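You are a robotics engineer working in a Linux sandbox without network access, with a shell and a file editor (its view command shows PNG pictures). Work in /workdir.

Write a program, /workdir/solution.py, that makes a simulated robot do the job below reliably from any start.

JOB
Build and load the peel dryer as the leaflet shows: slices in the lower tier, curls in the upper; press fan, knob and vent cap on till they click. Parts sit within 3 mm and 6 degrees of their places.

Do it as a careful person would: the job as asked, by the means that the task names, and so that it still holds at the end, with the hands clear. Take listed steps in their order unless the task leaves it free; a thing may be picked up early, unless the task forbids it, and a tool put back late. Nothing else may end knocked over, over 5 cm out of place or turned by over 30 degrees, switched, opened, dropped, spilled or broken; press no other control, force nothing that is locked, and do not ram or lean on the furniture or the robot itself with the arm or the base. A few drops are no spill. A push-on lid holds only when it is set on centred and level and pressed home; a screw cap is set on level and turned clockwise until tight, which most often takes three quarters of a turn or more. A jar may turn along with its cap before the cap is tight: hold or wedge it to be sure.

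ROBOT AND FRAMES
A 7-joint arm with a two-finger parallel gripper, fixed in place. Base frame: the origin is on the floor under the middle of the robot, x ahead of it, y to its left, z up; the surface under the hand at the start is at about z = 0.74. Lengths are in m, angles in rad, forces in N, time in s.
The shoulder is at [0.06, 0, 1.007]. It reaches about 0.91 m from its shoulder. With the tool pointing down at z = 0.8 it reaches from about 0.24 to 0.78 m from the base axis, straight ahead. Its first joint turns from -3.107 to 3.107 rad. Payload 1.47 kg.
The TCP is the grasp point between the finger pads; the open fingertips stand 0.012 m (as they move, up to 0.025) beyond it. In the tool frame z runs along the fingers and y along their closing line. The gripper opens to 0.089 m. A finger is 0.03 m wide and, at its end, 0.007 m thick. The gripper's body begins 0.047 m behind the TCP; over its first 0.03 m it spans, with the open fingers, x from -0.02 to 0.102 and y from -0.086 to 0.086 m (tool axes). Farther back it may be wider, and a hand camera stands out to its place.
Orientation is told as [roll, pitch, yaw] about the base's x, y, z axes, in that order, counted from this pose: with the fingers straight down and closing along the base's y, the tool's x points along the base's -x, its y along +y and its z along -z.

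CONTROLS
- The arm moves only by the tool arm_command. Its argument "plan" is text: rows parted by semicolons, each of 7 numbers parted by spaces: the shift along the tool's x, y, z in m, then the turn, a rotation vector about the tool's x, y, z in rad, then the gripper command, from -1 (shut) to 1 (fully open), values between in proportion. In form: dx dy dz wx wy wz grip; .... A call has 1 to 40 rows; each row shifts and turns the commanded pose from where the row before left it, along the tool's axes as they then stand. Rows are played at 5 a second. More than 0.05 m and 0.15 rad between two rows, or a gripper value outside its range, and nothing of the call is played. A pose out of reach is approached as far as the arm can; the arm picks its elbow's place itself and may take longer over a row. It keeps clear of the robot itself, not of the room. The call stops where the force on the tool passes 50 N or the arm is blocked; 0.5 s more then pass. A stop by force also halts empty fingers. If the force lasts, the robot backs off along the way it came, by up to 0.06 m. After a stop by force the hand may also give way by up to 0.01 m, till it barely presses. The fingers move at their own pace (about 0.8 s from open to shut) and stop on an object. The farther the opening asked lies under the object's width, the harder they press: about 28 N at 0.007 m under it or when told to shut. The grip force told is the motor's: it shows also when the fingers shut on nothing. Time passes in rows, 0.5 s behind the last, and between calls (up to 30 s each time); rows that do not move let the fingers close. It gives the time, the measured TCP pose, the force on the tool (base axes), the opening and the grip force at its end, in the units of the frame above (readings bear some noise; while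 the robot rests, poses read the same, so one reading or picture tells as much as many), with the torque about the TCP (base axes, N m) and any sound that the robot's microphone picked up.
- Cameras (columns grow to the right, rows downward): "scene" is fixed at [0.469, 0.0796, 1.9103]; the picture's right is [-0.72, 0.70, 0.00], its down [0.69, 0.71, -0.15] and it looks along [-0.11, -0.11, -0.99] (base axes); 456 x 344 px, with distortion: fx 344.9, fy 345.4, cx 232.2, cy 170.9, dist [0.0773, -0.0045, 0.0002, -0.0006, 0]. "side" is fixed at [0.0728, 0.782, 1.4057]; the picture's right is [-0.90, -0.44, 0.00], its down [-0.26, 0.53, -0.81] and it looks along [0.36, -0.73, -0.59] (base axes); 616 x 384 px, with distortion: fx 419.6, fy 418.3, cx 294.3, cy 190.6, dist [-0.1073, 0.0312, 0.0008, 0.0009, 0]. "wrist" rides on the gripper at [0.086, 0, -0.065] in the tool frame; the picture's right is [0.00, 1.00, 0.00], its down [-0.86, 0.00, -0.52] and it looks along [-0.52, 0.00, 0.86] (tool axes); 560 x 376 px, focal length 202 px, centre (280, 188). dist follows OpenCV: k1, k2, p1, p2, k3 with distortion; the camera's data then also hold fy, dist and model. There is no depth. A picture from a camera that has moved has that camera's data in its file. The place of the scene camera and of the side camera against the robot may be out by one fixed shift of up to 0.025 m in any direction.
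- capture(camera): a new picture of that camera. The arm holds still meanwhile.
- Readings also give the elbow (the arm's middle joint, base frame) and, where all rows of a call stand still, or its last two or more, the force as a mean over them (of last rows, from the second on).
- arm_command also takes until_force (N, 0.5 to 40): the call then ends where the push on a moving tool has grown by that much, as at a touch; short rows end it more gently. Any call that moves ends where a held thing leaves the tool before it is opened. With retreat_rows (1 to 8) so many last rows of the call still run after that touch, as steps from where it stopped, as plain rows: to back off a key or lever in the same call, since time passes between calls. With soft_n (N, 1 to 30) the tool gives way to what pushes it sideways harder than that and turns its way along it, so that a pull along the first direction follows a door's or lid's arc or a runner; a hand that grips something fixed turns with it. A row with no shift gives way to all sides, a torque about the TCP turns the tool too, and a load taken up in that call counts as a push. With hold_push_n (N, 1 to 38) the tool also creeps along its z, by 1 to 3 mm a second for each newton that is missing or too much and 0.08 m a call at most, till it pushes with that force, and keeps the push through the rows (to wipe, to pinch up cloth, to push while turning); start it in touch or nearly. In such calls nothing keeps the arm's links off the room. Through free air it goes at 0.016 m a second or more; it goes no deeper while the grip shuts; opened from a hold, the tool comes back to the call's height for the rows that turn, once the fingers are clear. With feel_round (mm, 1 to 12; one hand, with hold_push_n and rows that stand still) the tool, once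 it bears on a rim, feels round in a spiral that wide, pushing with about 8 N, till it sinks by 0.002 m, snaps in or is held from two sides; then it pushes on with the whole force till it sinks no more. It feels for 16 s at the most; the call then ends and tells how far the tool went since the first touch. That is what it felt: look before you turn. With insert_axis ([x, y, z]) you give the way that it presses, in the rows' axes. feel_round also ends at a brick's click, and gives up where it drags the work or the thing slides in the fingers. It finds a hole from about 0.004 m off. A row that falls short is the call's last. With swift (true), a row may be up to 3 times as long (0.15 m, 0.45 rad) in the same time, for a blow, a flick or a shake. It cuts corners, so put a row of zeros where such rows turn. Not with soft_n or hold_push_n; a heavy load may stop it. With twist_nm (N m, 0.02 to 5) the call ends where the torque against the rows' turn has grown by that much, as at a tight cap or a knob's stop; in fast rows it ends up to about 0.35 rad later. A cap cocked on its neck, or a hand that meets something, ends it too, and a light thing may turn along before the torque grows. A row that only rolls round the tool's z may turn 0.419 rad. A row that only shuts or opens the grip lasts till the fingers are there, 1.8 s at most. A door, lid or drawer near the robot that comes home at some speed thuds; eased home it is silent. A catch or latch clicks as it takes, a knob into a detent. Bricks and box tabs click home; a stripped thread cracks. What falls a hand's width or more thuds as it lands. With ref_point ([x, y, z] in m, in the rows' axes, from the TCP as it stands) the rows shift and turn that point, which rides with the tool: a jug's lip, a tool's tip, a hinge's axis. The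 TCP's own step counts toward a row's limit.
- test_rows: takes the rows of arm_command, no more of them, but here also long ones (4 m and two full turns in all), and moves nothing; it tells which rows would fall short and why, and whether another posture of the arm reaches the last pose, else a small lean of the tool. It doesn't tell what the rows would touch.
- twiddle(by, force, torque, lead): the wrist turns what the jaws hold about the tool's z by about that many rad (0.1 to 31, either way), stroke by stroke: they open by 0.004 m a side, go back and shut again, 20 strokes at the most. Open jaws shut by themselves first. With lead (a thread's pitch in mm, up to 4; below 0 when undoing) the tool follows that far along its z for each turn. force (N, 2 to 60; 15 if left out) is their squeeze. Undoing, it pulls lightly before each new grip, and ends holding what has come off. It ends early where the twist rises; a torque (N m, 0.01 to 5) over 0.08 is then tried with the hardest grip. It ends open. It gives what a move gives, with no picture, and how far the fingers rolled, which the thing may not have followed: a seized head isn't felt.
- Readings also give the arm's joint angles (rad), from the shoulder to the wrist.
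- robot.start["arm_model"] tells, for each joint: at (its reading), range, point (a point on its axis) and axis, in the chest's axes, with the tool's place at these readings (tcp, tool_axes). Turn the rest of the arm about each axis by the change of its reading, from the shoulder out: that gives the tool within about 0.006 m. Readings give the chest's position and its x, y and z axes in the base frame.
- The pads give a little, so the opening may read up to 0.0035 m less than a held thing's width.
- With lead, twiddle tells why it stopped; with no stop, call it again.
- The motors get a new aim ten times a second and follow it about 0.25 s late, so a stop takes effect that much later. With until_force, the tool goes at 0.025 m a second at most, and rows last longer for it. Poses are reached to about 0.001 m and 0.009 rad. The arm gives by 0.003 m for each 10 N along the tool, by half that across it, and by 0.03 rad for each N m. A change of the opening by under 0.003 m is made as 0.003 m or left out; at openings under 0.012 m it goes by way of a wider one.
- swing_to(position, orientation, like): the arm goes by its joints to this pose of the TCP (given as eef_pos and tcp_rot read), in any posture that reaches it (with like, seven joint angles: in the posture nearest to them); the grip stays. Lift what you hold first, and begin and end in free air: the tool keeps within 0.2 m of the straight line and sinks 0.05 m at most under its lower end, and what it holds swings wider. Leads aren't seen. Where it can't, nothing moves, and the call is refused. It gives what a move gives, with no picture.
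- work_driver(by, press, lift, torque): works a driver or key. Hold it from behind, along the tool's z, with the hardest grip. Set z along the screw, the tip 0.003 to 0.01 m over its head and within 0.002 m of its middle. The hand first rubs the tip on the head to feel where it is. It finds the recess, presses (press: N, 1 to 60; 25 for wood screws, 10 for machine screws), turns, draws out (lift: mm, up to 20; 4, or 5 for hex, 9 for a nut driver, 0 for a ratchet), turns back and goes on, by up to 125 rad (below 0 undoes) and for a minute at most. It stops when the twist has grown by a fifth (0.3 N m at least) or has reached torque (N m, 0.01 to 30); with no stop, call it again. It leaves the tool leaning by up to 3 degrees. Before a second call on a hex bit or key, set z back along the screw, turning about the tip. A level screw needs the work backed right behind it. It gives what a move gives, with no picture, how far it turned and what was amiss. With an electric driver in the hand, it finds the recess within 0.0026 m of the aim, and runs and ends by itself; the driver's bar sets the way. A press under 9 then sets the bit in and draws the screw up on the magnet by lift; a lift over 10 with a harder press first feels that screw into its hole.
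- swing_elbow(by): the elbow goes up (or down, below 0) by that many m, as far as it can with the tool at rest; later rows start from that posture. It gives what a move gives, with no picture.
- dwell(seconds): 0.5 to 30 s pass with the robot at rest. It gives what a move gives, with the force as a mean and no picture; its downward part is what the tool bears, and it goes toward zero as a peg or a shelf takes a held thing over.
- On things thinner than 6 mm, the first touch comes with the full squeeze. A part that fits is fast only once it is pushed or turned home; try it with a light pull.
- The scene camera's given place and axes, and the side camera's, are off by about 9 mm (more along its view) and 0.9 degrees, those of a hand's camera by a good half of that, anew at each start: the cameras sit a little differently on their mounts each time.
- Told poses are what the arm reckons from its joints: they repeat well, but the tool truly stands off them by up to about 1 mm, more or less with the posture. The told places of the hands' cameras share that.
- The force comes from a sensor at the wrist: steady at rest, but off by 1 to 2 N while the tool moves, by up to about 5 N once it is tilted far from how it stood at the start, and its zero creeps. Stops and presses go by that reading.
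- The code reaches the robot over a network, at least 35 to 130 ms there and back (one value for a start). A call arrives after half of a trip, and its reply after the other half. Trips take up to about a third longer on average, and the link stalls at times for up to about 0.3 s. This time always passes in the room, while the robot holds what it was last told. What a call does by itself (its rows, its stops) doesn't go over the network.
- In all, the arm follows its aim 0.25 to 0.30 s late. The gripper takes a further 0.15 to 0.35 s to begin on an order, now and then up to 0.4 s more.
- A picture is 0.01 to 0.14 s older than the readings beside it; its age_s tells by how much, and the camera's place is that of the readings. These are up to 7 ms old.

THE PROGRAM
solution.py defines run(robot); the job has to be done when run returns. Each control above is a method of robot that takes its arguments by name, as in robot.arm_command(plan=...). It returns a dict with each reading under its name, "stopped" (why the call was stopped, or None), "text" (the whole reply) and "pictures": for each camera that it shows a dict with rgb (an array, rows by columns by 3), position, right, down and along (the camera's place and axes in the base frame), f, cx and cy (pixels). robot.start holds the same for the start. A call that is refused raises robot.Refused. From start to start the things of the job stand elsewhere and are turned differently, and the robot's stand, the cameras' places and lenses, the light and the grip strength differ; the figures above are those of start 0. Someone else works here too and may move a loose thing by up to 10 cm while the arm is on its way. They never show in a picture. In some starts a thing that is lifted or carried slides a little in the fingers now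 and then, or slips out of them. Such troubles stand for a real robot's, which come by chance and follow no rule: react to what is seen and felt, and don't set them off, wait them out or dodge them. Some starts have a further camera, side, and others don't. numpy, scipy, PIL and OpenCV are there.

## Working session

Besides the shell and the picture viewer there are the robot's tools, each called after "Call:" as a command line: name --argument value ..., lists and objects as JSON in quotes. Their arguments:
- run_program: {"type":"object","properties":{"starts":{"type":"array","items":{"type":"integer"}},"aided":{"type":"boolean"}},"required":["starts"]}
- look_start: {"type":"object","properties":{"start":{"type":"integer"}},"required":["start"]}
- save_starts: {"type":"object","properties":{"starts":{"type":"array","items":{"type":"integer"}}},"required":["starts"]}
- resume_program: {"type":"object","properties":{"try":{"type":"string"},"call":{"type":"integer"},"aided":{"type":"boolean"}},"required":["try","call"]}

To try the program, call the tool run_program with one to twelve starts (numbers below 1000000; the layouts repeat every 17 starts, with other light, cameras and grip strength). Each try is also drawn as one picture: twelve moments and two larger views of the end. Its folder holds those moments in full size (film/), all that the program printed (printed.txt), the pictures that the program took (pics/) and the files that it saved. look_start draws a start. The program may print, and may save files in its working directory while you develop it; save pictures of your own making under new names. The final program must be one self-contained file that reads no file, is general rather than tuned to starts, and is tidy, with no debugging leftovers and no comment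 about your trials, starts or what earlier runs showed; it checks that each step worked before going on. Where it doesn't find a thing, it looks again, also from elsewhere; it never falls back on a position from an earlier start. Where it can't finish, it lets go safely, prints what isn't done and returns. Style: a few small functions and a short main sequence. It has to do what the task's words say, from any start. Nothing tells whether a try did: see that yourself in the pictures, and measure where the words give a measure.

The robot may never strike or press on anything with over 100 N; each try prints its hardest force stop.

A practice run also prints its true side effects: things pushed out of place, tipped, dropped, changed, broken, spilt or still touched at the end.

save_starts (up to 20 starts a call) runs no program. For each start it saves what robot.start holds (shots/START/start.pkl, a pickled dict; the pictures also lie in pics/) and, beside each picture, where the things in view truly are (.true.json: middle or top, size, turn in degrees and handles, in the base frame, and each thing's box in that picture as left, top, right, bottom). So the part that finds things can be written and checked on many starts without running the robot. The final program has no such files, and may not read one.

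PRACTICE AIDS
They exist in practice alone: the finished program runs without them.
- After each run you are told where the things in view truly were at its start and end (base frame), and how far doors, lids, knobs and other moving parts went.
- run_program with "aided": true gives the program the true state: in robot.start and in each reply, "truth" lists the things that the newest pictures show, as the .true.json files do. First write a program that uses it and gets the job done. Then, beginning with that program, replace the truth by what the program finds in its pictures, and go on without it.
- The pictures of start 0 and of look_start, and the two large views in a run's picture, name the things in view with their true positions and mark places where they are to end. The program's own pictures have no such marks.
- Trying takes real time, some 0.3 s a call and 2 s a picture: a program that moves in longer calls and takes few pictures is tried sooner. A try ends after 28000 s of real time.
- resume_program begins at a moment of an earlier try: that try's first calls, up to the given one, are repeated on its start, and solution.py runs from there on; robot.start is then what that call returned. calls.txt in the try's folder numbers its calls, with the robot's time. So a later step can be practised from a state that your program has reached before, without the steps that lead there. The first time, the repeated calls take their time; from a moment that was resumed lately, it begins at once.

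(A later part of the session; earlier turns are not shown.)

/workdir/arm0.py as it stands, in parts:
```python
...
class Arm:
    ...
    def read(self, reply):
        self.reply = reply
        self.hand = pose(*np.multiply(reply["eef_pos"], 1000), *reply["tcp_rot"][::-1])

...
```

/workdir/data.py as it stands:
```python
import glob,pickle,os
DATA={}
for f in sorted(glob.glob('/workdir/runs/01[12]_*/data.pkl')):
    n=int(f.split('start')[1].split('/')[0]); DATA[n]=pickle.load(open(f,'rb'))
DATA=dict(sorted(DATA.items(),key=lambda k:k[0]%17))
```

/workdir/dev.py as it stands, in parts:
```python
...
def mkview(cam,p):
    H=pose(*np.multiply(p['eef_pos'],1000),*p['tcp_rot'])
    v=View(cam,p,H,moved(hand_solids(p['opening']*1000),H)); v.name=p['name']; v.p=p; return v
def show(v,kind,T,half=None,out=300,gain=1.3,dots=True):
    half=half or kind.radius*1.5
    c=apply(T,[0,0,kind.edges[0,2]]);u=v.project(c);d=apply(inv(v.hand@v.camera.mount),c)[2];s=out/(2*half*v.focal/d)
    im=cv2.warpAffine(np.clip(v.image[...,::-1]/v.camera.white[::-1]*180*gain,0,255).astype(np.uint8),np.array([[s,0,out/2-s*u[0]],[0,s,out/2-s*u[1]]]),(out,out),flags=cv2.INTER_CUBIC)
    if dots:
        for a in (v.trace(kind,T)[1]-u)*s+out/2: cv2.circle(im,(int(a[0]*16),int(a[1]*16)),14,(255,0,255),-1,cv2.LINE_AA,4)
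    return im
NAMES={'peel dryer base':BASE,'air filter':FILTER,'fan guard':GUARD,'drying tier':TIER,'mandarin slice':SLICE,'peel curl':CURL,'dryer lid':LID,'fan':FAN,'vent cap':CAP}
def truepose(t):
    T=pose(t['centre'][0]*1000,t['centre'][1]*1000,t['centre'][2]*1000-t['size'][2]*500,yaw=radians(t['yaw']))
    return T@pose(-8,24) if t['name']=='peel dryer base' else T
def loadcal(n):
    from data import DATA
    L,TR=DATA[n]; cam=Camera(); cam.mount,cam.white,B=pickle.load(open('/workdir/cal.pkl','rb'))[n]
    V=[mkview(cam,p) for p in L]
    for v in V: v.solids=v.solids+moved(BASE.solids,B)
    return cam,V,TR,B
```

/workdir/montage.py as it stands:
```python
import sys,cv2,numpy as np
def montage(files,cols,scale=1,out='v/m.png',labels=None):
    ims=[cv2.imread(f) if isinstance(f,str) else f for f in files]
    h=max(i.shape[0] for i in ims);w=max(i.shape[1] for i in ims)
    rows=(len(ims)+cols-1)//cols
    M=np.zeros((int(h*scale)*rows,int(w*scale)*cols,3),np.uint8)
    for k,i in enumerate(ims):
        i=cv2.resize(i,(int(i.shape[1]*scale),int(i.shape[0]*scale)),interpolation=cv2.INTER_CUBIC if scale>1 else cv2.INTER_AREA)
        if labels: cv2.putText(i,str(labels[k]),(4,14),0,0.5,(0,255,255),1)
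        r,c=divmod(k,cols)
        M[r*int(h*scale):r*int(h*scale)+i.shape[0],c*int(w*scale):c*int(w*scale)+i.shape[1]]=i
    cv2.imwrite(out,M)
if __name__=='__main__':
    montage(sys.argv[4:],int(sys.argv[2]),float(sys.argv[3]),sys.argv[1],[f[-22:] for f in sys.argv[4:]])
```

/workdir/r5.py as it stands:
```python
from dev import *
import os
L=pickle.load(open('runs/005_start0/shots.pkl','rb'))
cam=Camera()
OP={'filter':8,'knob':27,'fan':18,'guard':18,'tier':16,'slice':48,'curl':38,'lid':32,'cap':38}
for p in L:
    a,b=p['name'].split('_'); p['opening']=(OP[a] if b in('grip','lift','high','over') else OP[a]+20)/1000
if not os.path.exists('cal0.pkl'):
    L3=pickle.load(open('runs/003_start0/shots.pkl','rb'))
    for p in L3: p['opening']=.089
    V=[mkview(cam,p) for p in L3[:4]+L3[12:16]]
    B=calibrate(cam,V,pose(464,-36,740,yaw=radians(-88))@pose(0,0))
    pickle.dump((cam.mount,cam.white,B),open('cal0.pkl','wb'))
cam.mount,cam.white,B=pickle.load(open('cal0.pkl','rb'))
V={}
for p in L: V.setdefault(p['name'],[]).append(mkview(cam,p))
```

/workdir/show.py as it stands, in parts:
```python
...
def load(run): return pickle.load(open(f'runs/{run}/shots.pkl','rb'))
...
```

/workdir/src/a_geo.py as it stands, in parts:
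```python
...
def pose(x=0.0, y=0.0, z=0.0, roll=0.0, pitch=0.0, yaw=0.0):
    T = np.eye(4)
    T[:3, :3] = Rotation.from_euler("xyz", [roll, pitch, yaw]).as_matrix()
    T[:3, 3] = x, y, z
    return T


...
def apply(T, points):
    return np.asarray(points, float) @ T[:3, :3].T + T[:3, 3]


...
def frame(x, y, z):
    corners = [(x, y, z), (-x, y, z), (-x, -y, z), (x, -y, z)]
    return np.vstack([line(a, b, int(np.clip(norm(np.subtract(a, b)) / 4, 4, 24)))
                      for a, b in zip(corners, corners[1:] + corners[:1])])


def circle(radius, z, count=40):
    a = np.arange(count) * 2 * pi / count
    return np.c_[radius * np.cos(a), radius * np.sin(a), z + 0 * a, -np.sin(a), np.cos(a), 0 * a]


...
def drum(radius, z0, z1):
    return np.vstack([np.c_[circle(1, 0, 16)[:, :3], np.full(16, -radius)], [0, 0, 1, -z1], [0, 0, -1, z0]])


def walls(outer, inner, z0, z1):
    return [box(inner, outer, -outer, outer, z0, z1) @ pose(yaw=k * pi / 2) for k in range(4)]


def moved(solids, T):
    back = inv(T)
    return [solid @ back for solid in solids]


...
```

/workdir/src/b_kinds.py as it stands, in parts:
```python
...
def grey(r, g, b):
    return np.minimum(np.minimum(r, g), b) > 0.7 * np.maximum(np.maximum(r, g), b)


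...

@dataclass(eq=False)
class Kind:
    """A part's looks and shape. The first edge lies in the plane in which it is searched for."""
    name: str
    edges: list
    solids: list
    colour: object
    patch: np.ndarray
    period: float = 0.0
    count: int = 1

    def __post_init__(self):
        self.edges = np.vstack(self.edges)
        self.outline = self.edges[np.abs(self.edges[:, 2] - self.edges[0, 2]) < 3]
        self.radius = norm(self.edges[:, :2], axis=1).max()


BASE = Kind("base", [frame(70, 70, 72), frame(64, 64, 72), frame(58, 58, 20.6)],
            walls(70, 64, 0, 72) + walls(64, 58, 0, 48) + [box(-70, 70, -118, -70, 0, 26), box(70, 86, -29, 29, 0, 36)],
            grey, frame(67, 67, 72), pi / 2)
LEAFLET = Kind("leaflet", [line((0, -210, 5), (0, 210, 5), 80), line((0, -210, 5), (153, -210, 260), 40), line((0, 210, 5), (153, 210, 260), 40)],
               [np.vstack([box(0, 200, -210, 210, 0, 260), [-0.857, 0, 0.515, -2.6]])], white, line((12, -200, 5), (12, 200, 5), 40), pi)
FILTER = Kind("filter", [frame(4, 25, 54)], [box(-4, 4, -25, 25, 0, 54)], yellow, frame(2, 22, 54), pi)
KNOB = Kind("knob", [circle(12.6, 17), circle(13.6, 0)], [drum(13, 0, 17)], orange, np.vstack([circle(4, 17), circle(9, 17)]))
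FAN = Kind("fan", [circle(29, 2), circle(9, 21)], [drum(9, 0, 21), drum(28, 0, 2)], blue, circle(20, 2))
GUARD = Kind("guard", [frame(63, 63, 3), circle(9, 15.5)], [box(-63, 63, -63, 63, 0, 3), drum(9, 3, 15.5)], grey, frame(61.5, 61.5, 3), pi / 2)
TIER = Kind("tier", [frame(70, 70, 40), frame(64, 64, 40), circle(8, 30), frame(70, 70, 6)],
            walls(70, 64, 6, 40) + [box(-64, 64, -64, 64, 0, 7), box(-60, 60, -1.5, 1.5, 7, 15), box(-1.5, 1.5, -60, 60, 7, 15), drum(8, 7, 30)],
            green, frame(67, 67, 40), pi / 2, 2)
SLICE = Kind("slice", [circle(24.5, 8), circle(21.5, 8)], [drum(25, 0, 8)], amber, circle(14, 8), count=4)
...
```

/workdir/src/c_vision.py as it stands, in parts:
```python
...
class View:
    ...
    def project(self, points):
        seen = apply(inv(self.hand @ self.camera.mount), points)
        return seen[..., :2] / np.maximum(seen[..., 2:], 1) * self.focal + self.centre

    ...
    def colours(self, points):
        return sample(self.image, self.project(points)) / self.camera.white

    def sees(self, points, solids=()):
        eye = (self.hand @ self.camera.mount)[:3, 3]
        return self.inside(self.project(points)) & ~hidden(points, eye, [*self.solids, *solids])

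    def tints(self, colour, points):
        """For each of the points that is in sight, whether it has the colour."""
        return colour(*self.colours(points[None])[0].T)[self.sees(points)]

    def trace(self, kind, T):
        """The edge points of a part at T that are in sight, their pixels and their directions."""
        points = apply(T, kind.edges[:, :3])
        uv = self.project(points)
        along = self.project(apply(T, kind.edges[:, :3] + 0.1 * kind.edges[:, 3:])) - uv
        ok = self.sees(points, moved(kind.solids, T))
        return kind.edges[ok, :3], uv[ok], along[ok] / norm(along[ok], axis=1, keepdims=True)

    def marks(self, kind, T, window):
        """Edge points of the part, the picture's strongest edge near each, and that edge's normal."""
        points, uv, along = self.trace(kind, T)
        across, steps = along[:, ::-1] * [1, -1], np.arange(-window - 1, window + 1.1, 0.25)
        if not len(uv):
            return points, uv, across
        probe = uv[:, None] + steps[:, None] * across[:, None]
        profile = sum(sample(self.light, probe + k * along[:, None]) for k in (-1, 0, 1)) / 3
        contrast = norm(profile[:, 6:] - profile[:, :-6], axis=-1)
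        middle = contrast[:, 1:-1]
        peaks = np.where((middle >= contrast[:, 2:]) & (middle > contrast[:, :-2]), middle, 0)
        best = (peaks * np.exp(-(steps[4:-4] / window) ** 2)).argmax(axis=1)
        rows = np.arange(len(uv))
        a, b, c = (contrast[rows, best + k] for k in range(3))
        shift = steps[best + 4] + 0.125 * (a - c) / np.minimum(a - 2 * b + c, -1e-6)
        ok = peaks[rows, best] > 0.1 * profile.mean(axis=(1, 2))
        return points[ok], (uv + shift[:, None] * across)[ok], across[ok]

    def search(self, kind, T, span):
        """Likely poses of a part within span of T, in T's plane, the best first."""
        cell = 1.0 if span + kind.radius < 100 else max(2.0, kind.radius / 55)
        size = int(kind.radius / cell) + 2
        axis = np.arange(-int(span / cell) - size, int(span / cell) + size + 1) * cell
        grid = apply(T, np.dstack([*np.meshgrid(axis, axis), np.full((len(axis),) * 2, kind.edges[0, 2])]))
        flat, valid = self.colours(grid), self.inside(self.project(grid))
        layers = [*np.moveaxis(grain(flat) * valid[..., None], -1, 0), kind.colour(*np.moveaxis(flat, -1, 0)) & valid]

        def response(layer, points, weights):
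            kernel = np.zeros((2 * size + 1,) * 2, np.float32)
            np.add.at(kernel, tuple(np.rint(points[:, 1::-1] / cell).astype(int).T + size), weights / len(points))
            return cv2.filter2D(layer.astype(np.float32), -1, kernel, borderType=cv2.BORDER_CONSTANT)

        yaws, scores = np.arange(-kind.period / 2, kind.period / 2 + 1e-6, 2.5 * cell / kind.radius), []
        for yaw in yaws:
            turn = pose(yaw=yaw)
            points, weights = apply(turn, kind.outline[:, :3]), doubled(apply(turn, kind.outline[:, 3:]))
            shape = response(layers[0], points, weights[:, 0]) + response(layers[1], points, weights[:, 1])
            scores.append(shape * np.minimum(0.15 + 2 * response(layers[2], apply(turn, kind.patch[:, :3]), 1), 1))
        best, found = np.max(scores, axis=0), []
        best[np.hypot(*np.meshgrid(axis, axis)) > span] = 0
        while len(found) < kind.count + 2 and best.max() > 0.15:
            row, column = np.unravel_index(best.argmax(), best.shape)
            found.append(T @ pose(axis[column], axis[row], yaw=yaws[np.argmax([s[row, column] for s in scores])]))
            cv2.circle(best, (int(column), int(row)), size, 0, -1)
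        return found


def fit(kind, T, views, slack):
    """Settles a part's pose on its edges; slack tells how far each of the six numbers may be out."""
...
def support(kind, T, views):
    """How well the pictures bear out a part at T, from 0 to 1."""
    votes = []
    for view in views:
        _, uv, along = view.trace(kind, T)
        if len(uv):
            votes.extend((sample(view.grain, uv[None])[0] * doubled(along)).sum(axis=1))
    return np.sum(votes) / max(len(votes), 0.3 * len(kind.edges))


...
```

View /workdir/v/a.png

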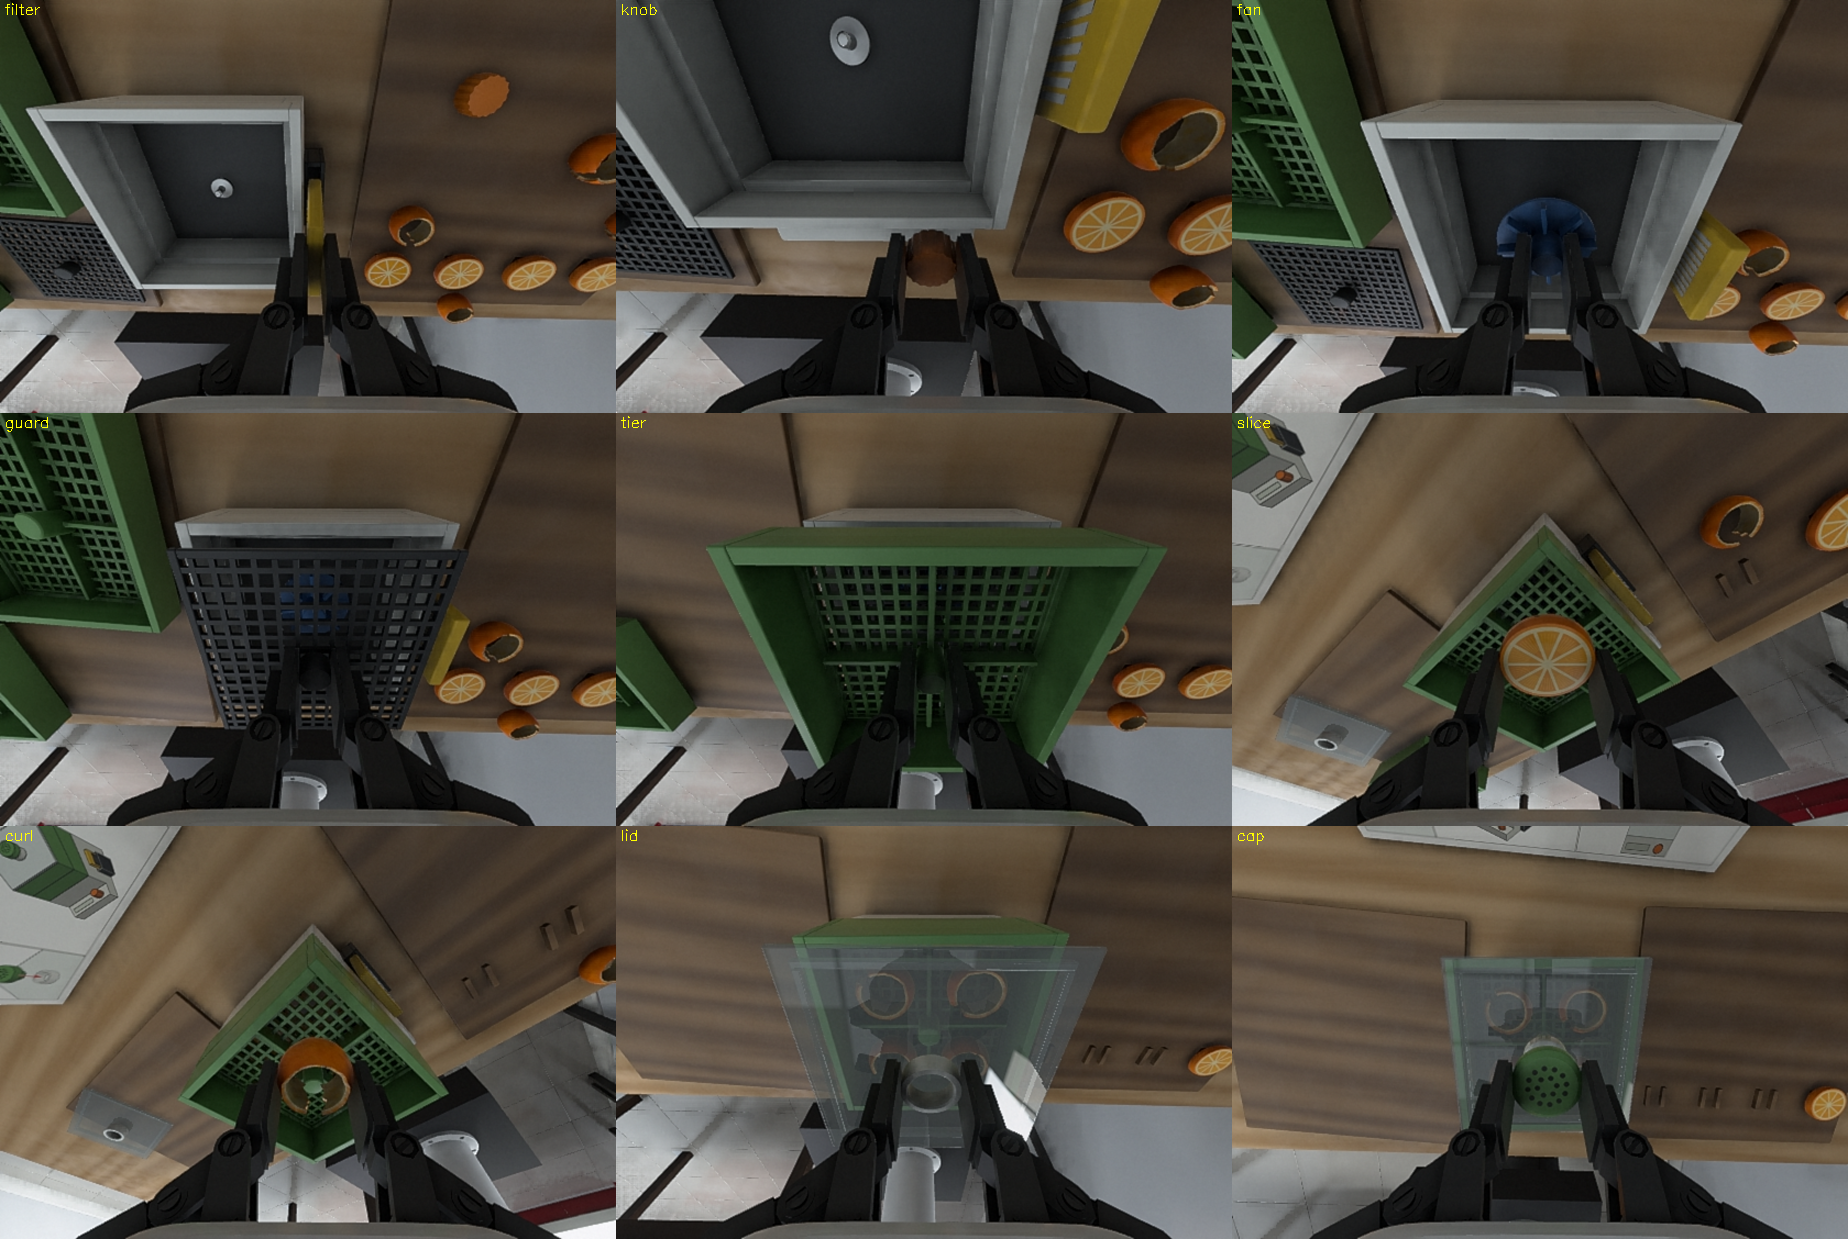

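```bash
cd /workdir; cat > t2.py <<'E'
from r5 import *
ims=[];lab=[]
for nm in ('pre','high'):
  for k in 'knob fan slice curl cap'.split():
    v=V[k+'_'+nm][0]; c=(280,225) if nm=='high' else (280,190); h=58 if nm=='high' else 48
    im=v.p['rgb'][c[1]-h:c[1]+h,c[0]-h:c[0]+h,::-1].astype(np.float32)
    ims.append(cv2.resize(np.clip(im*1.6,0,255).astype(np.uint8),(370,370),interpolation=cv2.INTER_CUBIC)); lab.append(k)
montage(ims,5,1,'v/a.png',lab)
E
python t2.py
```

```text
(no output)
```

View /workdir/v/a.png

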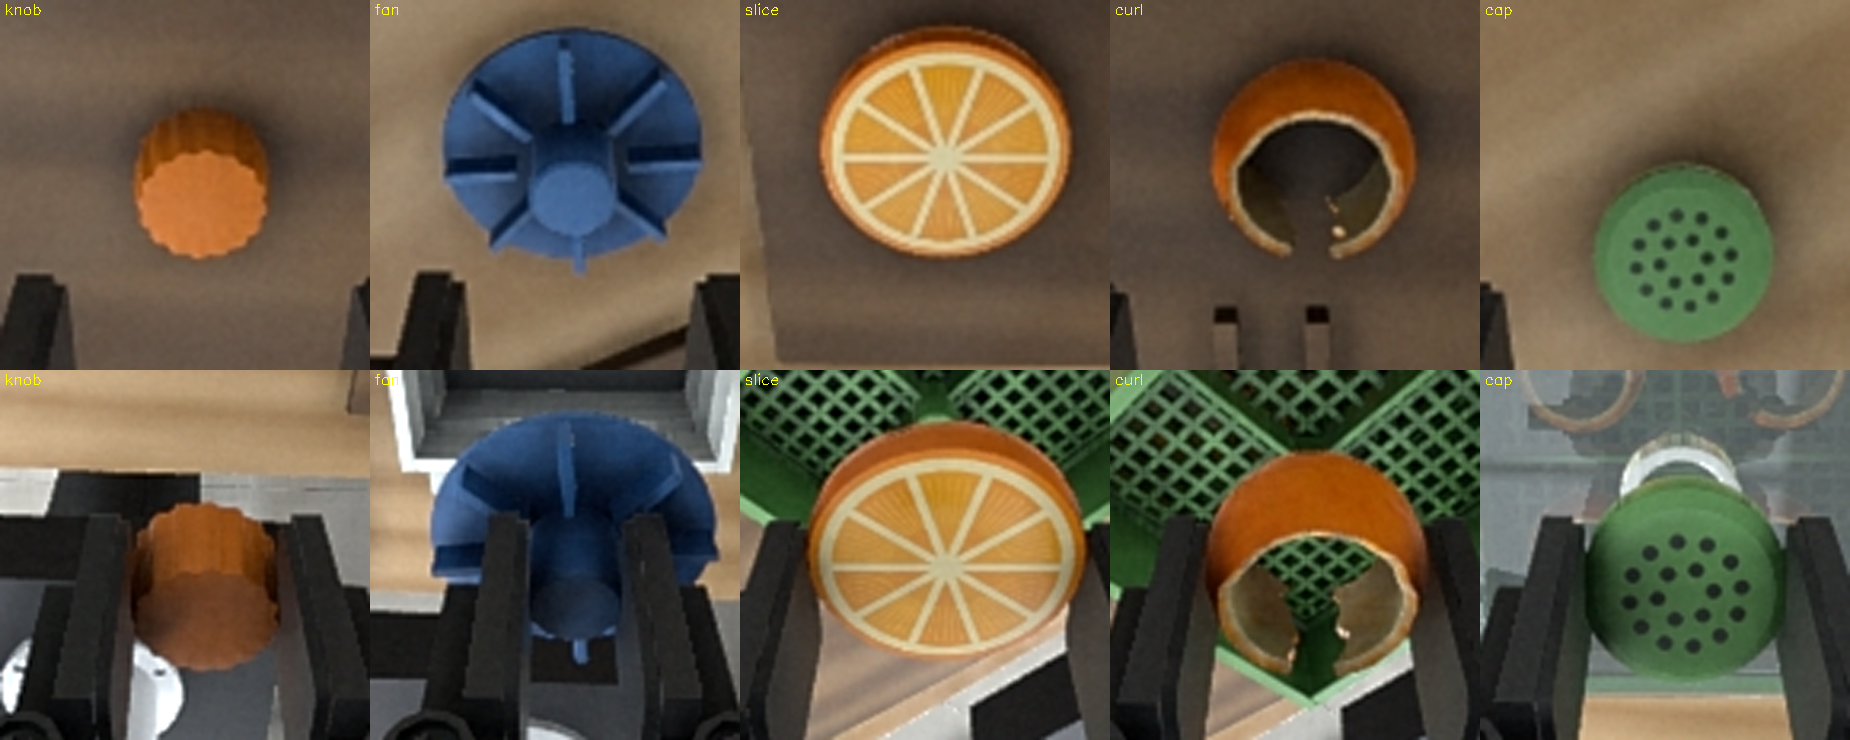

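```bash
cd /workdir; python - <<'E'
s=open('src/b_kinds.py').read()
i=s.index('@dataclass'); j=s.index('BASE = ')
s=s[:i]+'''@dataclass(eq=False)
class Kind:
    """A part's looks and shape: sharp edges, rings that show only in its silhouette, and points of its colour."""
    name: str
    edges: list
    solids: list
    colour: object
    patch: np.ndarray
    rings: list = ()
    period: float = 0.0
    count: int = 1

    def __post_init__(self):
        self.outline = [*self.edges, *self.rings][0]
        self.edges, self.rings = (np.vstack([np.zeros((0, 6)), *part]) for part in (self.edges, self.rings))
        self.points = np.vstack([self.edges, self.rings])[:, :3]
        self.radius = norm(self.points[:, :2], axis=1).max()


'''+s[j:]
s=s.replace('[frame(70, 70, 72), frame(64, 64, 72), frame','[np.vstack([frame(70, 70, 72), frame(64, 64, 72)]), frame').replace('[frame(70, 70, 40), frame(64, 64, 40), circle','[np.vstack([frame(70, 70, 40), frame(64, 64, 40)]), circle')
s=s.replace(', pi / 2, 2)',', period=pi / 2, count=2)').replace(', pi / 2)',', period=pi / 2)').replace(', pi)',', period=pi)')
open('src/b_kinds.py','w').write(s)
s=open('src/c_vision.py').read()
i=s.index('        points = apply(T, kind.edges[:, :3])'); j=s.index('    def marks')
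s=s[:i]+'''        edges = kind.edges[self.sees(apply(T, kind.edges[:, :3]), moved(kind.solids, T))]
        if len(kind.rings):
            points = apply(T, kind.rings[:, :3])
            hull = cv2.convexHull(self.project(points).astype(np.float32), returnPoints=False)[:, 0]
            edges = np.vstack([edges, kind.rings[hull[self.sees(points[hull])]]])
        uv = self.project(apply(T, edges[:, :3]))
        along = self.project(apply(T, edges[:, :3] + 0.1 * edges[:, 3:])) - uv
        return edges[:, :3], uv, along / (norm(along, axis=1, keepdims=True) + 1e-9)

'''+s[j:]
s=s.replace('kind.edges[0, 2]','kind.outline[0, 2]').replace('0.3 * len(kind.edges)','0.5 * len(kind.outline)')
open('src/c_vision.py','w').write(s)
s=open('dev.py').read().replace('kind.edges[0,2]','kind.outline[0,2]'); open('dev.py','w').write(s)
E
cat > t2.py <<'E'
from r5 import *
from data import *
L3=pickle.load(open('runs/003_start0/shots.pkl','rb'))
for p in L3: p['opening']=.089
W={}
for p in L3: W.setdefault(p['name'],[]).append(mkview(cam,p))
TR=DATA[17][1]
def optimise(make,x0,views,T,free):
    x=np.array(x0,float)
    for it in range(4):
        k=make(x); T=fit(k,T,views,[3,3,.01,.001,.001,.001])
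        M=[v.marks(k,T,2) for v in views]
        allp=k.points; idx=[[np.argmin(norm(allp-p,axis=1)) for p in m[0]] for m in M]
        def res(d):
            kk=make(x+d[2:]); at=T@pose(*d[:2])
            return np.concatenate([((v.project(apply(at,kk.points[i]))-m[1])*m[2]).sum(1) for v,m,i in zip(views,M,idx)]+[(x+d[2:]-x0)/free])
        r=least_squares(res,np.zeros(2+len(x)),loss='cauchy',f_scale=.5); x=x+r.x[2:]; T=T@pose(*r.x[:2])
    print(k.name,x.round(2),np.median(abs(r.fun)).round(2),T[:3,3].round(1)); return make(x),T
def K(n,e,r,s): return Kind(n,e,s,orange,circle(1,1),r)
ims=[]
def go(make,x0,views,T,free):
    k,T=optimise(make,x0,views,T,np.array(free))
    row=[show(v,k,T,None,300,1.2) for v in views[:6]]; ims.extend(row+[row[0]*0]*(6-len(row)))
go(lambda x:K('cap',[],[circle(x[0],x[1]),circle(x[0],x[2]),circle(x[3],x[4]),circle(x[5],20)],[drum(19,10,20)]),[19,10,15,17.5,18,14],W['cap']+V['cap_pre']+V['cap_grip'],pose(736,-410,740),[2]*6)
go(lambda x:K('knob',[circle(x[0],x[1])],[circle(x[2],x[3]),circle(x[0],x[1])],[drum(12,0,16)]),[12.6,17,13.3,0],W['knob']+V['knob_top']+V['knob_pre']+V['knob_grip'],fit(KNOB,V['knob_top'][0].search(KNOB,pose(550,-220,748),50)[0],V['knob_top'],[5,5,.01,.001,.001,.001]),[2]*4)
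go(lambda x:K('fan',[circle(x[0],x[1]),circle(x[2],x[3])],[],FAN.solids),[29,1,9,21],W['fan']+V['fan_top']+V['fan_pre']+V['fan_grip'],pose(676,-332,740),[2]*4)
go(lambda x:K('slice',[circle(x[0],x[1])],[circle(x[2],x[1]),circle(x[2],x[3])],[drum(24,0,7.5)]),[23,8,25,0],W['slice'][1:]+V['slice_top'][2:3]+V['slice_pre'][2:3]+V['slice_grip'][2:3],pose(363,-346,755),[2]*4)
go(lambda x:K('curl',[circle(x[0],x[1])],[circle(np.sqrt(x[2]**2-(z-x[3])**2),z) for z in (0,3.5,7,10.5,14,17.5,21)],[drum(19,0,20)]),[15,21,20,10.5],W['curl']+V['curl_top'][2:3]+V['curl_pre'][2:3],pose(497,-335,748),[2]*4)
montage(ims,6,1,'v/a.png')
E
python t2.py
```

```text
cap [19.29 10.56 15.91 18.02 18.26 14.  ] 0.21 [ 735.5 -410.   740. ]
knob [12.53 16.96 13.67  0.66] 0.28 [ 540.1 -214.9  748. ]
fan [29.22  1.47  8.85 20.66] 0.24 [ 675.7 -331.7  740. ]
slice [22.38  8.32 24.23  0.13] 0.18 [ 363. -346.  755.]
curl [14.59 20.28 20.16 10.23] 0.31 [ 497.1 -335.   748. ]
```

View /workdir/v/a.png

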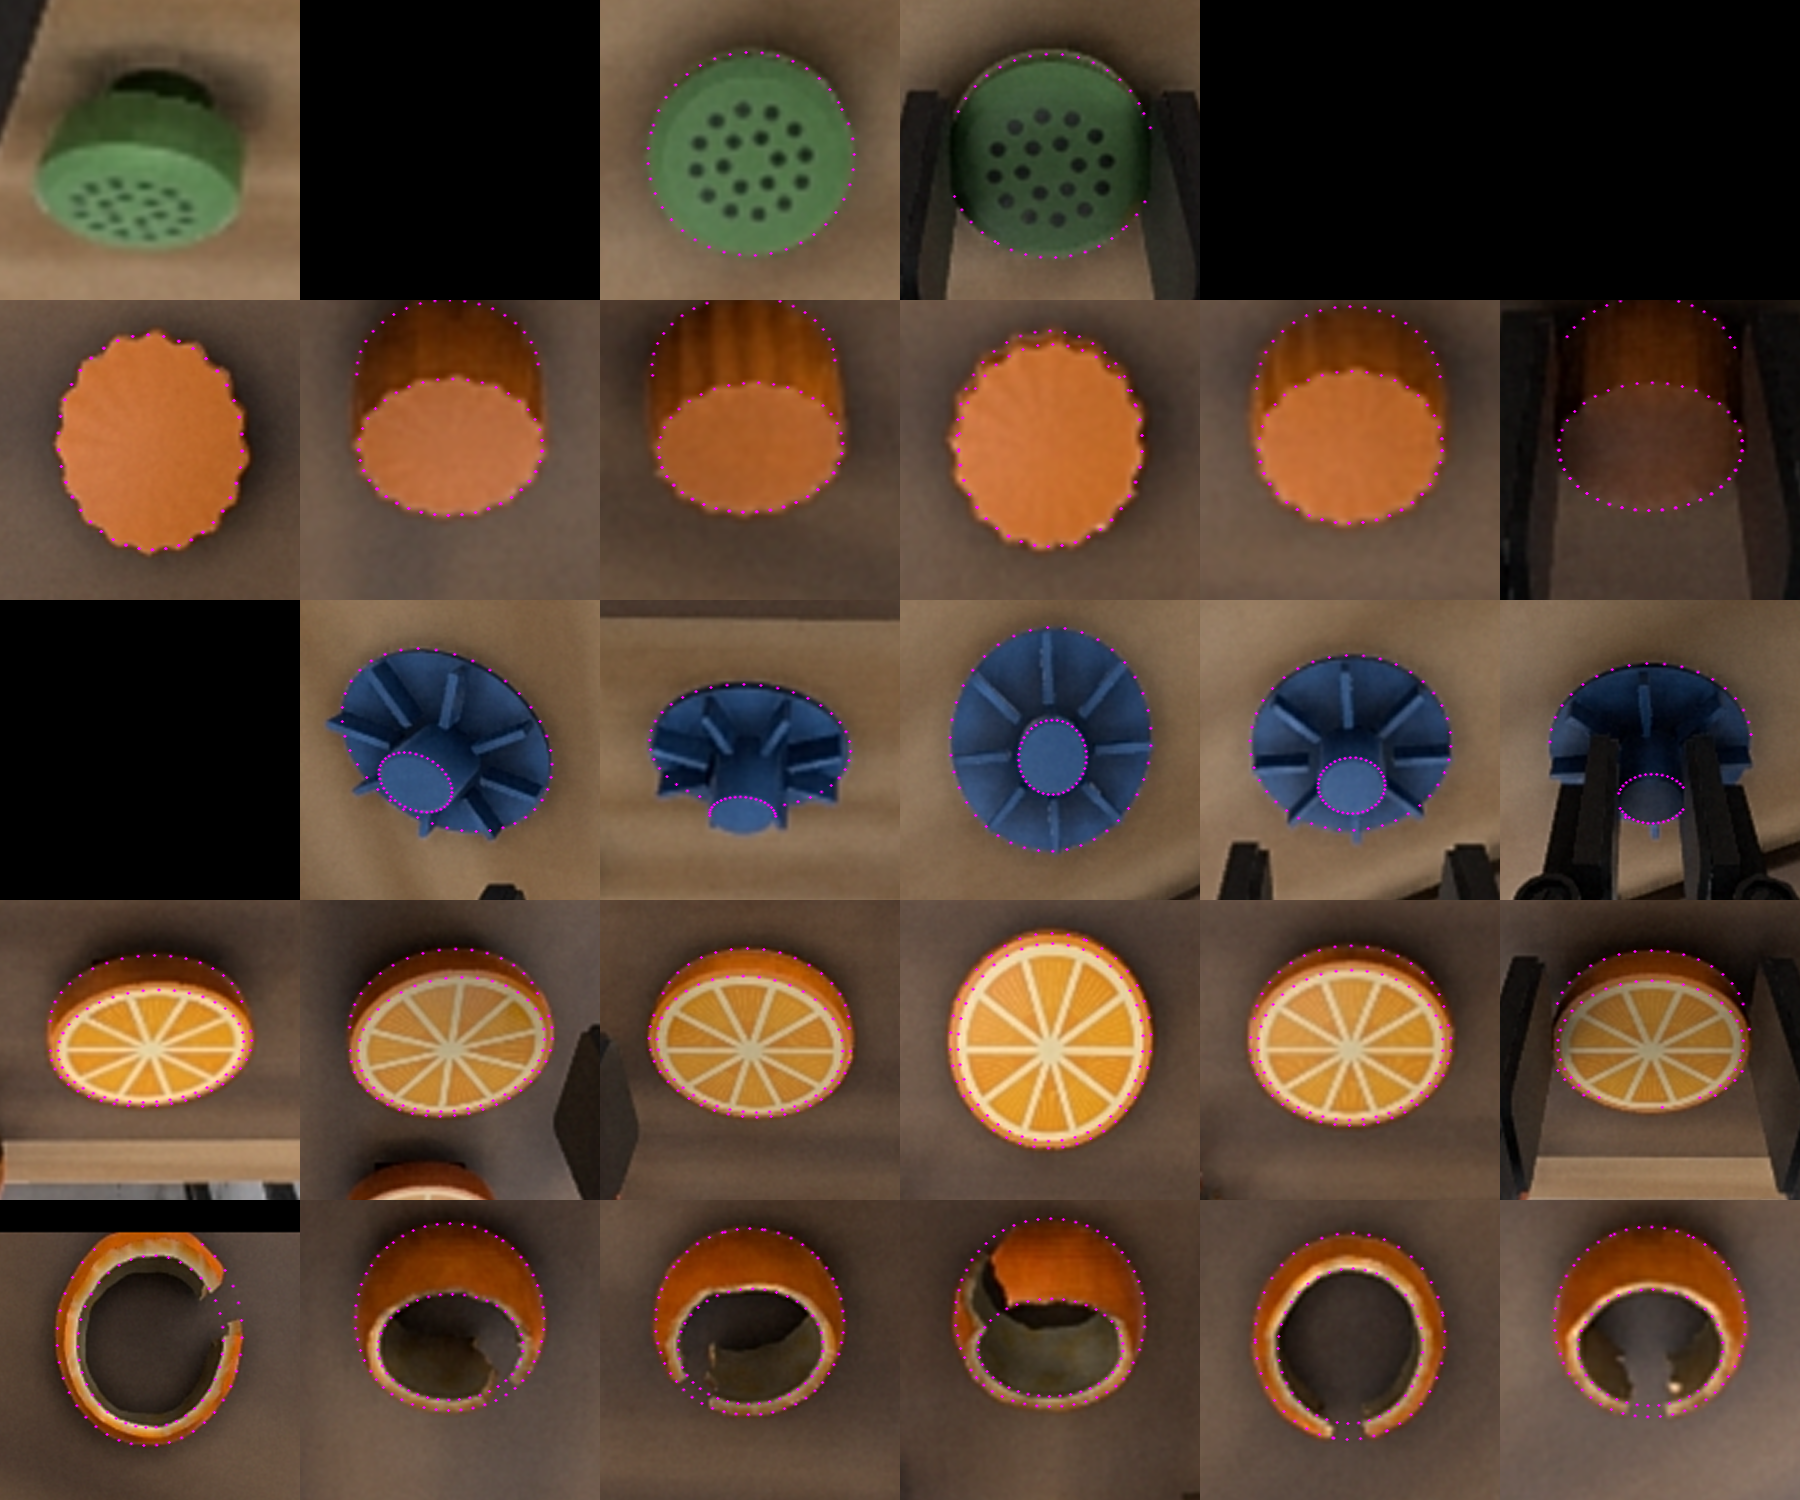

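```bash
cd /workdir; python - <<'E'
s=open('t2.py').read()
i=s.index("go(lambda x:K('cap'"); 
s=s[:i]+'''mk=lambda x:K('cap',[circle(x[0],x[1])],[circle(x[0],x[1]),circle(x[2],x[3])],[drum(18,10,19)])
go(mk,[18.5,20,19,11],W['cap'][:1]+V['cap_pre']+V['cap_grip'],pose(736,-410,740),[2]*4)
for n in (8,11,12,4):
    c,VV,TR,B=loadcal(n); T=truepose([t for t in TR if t['name']=='vent cap'][0])
    go(mk,[18.5,20,19,11],[v for v in VV[::-1] if v.name in('vent cap','fan','survey','air filter') and v.sees(T[None,:3,3])[0]],T,[2]*4)
montage(ims,6,.8,'v/a.png')
'''
open('t3.py','w').write(s)
E
python t3.py
```

```text
cap [19.03 17.76 19.    8.54] 0.14 [ 736.2 -410.2  740. ]
cap [19.1  17.3  18.43  7.64] 0.23 [796.7 251.1 748. ]
cap [18.83 18.75 18.7  10.21] 0.21 [ 681.9 -293.3  740. ]
cap [17.82 18.92 17.23  9.2 ] 0.43 [ 693.7 -358.3  740. ]
cap [19.   18.02 18.61  9.95] 0.15 [690.9 215.3 748. ]
```

View /workdir/v/a.png

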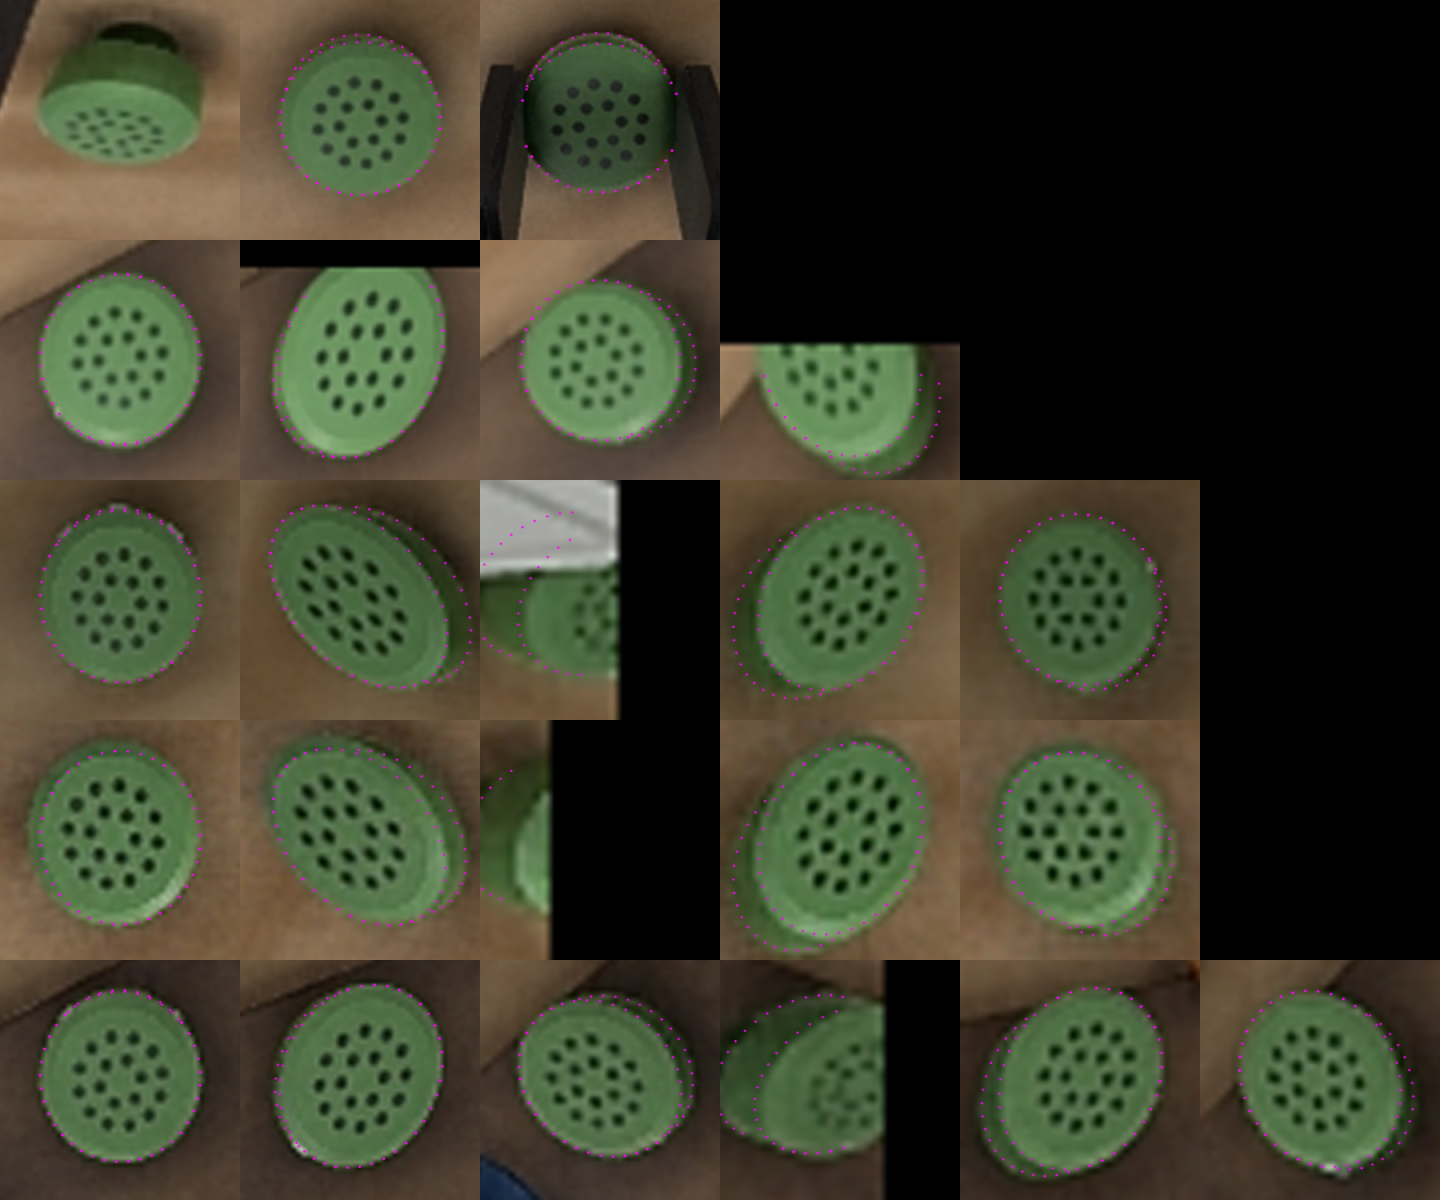

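```bash
cd /workdir; python - <<'E'
s=open('src/b_kinds.py').read()
i=s.index('FILTER = ')
s=s[:i]+'''FILTER = Kind("filter", [frame(4, 25, 54)], [box(-4, 4, -25, 25, 0, 54)], yellow, frame(1.5, 21, 54), period=pi)
KNOB = Kind("knob", [circle(12.5, 17)], [drum(13, 0, 17)], orange, np.vstack([circle(3, 17), circle(8, 17)]),
            rings=[circle(12.5, 17), circle(13.6, 0.5)])
FAN = Kind("fan", [circle(29.2, 1.5), circle(8.9, 20.7, 20)], [drum(9, 0, 20.7), drum(28, 0, 1.5)], blue, circle(20, 2))
GUARD = Kind("guard", [frame(63, 63, 3), circle(9, 15.5, 20)], [box(-63, 63, -63, 63, 0, 3), drum(9, 3, 15.5)], dark,
             frame(60, 60, 3), period=pi / 2)
TIER = Kind("tier", [np.vstack([frame(70, 70, 40), frame(64, 64, 40)]), circle(8, 30, 20), frame(70, 70, 6)],
            walls(70, 64, 6, 40) + [box(-64, 64, -64, 64, 0, 7), box(-60, 60, -1.5, 1.5, 7, 15), box(-1.5, 1.5, -60, 60, 7, 15), drum(8, 7, 30)],
            green, frame(67, 67, 40), period=pi / 2, count=2)
SLICE = Kind("slice", [circle(22.4, 8.2)], [drum(24.5, 0, 8)], amber, np.vstack([circle(8, 8), circle(16, 8)]),
             rings=[circle(24.3, 8), circle(24.3, 0)], count=4)
CURL = Kind("curl", [circle(14.6, 20.3)], [drum(20, 0, 20.3)], orange, circle(19, 17),
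            rings=[circle(np.sqrt(20.1 ** 2 - (z - 10.3) ** 2), z) for z in np.linspace(0, 20.6, 5)], count=4)
LID = Kind("lid", [frame(70, 70, 9.5), circle(16, 22), circle(12.4, 22)], [box(-70, 70, -70, 70, 0, 9.5), drum(16, 9, 22)], white,
           circle(14.2, 22), period=pi / 2)
CAP = Kind("cap", [], [drum(19, 9, 20)], green, circle(14.5, 20), rings=[circle(19, 17.8), circle(19, 9)])
LOOSE = [FILTER, KNOB, FAN, GUARD, TIER, SLICE, CURL, LID, CAP]
'''
s=s.replace('''@dataclass''','''def dark(r, g, b):
    return grey(r, g, b) & (g < 0.6)


@dataclass''')
open('src/b_kinds.py','w').write(s)
E
cat > t2.py <<'E'
from dev import *
from data import *
# colours of each kind's patch at the true poses
import collections
C=collections.defaultdict(list)
for n in DATA:
    cam,V,TR,B=loadcal(n); S=[v for v in V if v.name!='cal']
    things=[(NAMES[t['name']],truepose(t)) for t in TR if t['tilt']<2]
    for k,T in things:
        for v in S:
            P=apply(T,k.patch[:,:3]); ok=v.sees(P)
            if ok.all() and norm(v.hand[:2,3]-T[:2,3])<250: C[k.name].append(np.r_[n,np.median(v.colours(P[None])[0],axis=0),v.tints(k.colour,P).mean()])
for k,a in C.items():
    a=np.array(a); r,g,b=a[:,1:4].T; q=lambda x:np.percentile(x,[1,10,50,90,99]).round(2)
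    print(k,len(a),'max',q(a[:,1:4].max(1)),'g/r',q(g/r),'b/r',q(b/r),'b/g',q(b/g),'frac',q(a[:,4]))
print([(n,t['name'],t['tilt']) for n in DATA for t in DATA[n][1] if t['tilt']>0])
E
python t2.py
```

```text
base 41 max [0.96 0.99 1.04 1.12 1.18] g/r [0.98 0.99 1.   1.01 1.01] b/r [0.98 0.99 1.   1.01 1.01] b/g [0.99 1.   1.   1.01 1.01] frac [1. 1. 1. 1. 1.]
filter 53 max [0.61 0.64 0.8  0.87 0.92] g/r [0.8  0.8  0.81 0.83 0.85] b/r [0.22 0.23 0.26 0.3  0.31] b/g [0.26 0.28 0.32 0.36 0.38] frac [1. 1. 1. 1. 1.]
guard 77 max [0.21 0.25 0.29 0.37 0.45] g/r [0.85 0.9  0.95 0.99 1.06] b/r [0.75 0.83 0.93 1.01 1.08] b/g [0.88 0.92 0.98 1.02 1.03] frac [0.6  0.87 0.99 1.   1.  ]
tier 83 max [0.6  0.66 0.76 0.89 1.11] g/r [1.23 1.29 1.35 1.4  1.42] b/r [0.81 0.86 0.88 0.9  0.92] b/g [0.6  0.63 0.65 0.69 0.72] frac [0.88 1.   1.   1.   1.  ]
slice 366 max [0.72 0.85 0.98 1.11 1.2 ] g/r [0.68 0.69 0.74 0.77 0.82] b/r [0.18 0.28 0.38 0.47 0.63] b/g [0.27 0.4  0.51 0.61 0.76] frac [0.3  0.86 1.   1.   1.  ]
curl 283 max [0.41 0.48 0.58 0.72 0.85] g/r [0.47 0.51 0.58 0.66 0.73] b/r [0.16 0.21 0.31 0.43 0.54] b/g [0.31 0.4  0.54 0.67 0.74] frac [0.32 0.4  0.52 0.75 0.9 ]
lid 30 max [0.83 0.9  1.1  1.3  1.37] g/r [0.97 0.98 0.99 1.   1.  ] b/r [0.96 0.98 1.   1.01 1.01] b/g [0.98 0.99 1.   1.01 1.02] frac [1. 1. 1. 1. 1.]
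fan 78 max [0.3  0.32 0.39 0.49 0.52] g/r [1.32 1.38 1.58 1.72 1.83] b/r [1.88 1.98 2.4  2.74 3.01] b/g [1.4  1.44 1.53 1.59 1.64] frac [1. 1. 1. 1. 1.]
cap 61 max [0.42 0.5  0.58 0.65 0.67] g/r [1.29 1.34 1.39 1.43 1.46] b/r [0.84 0.87 0.88 0.91 0.93] b/g [0.59 0.61 0.64 0.68 0.71] frac [1. 1. 1. 1. 1.]
[(1, 'peel curl', 20), (1, 'peel curl', 23), (5, 'peel curl', 18), (7, 'dryer lid', 4), (9, 'peel curl', 23), (10, 'peel curl', 23), (11, 'peel curl', 25), (12, 'peel curl', 25), (13, 'peel curl', 20), (14, 'peel curl', 18), (14, 'dryer lid', 4), (15, 'peel curl', 27), (16, 'peel curl', 20), (16, 'dryer lid', 4)]
```

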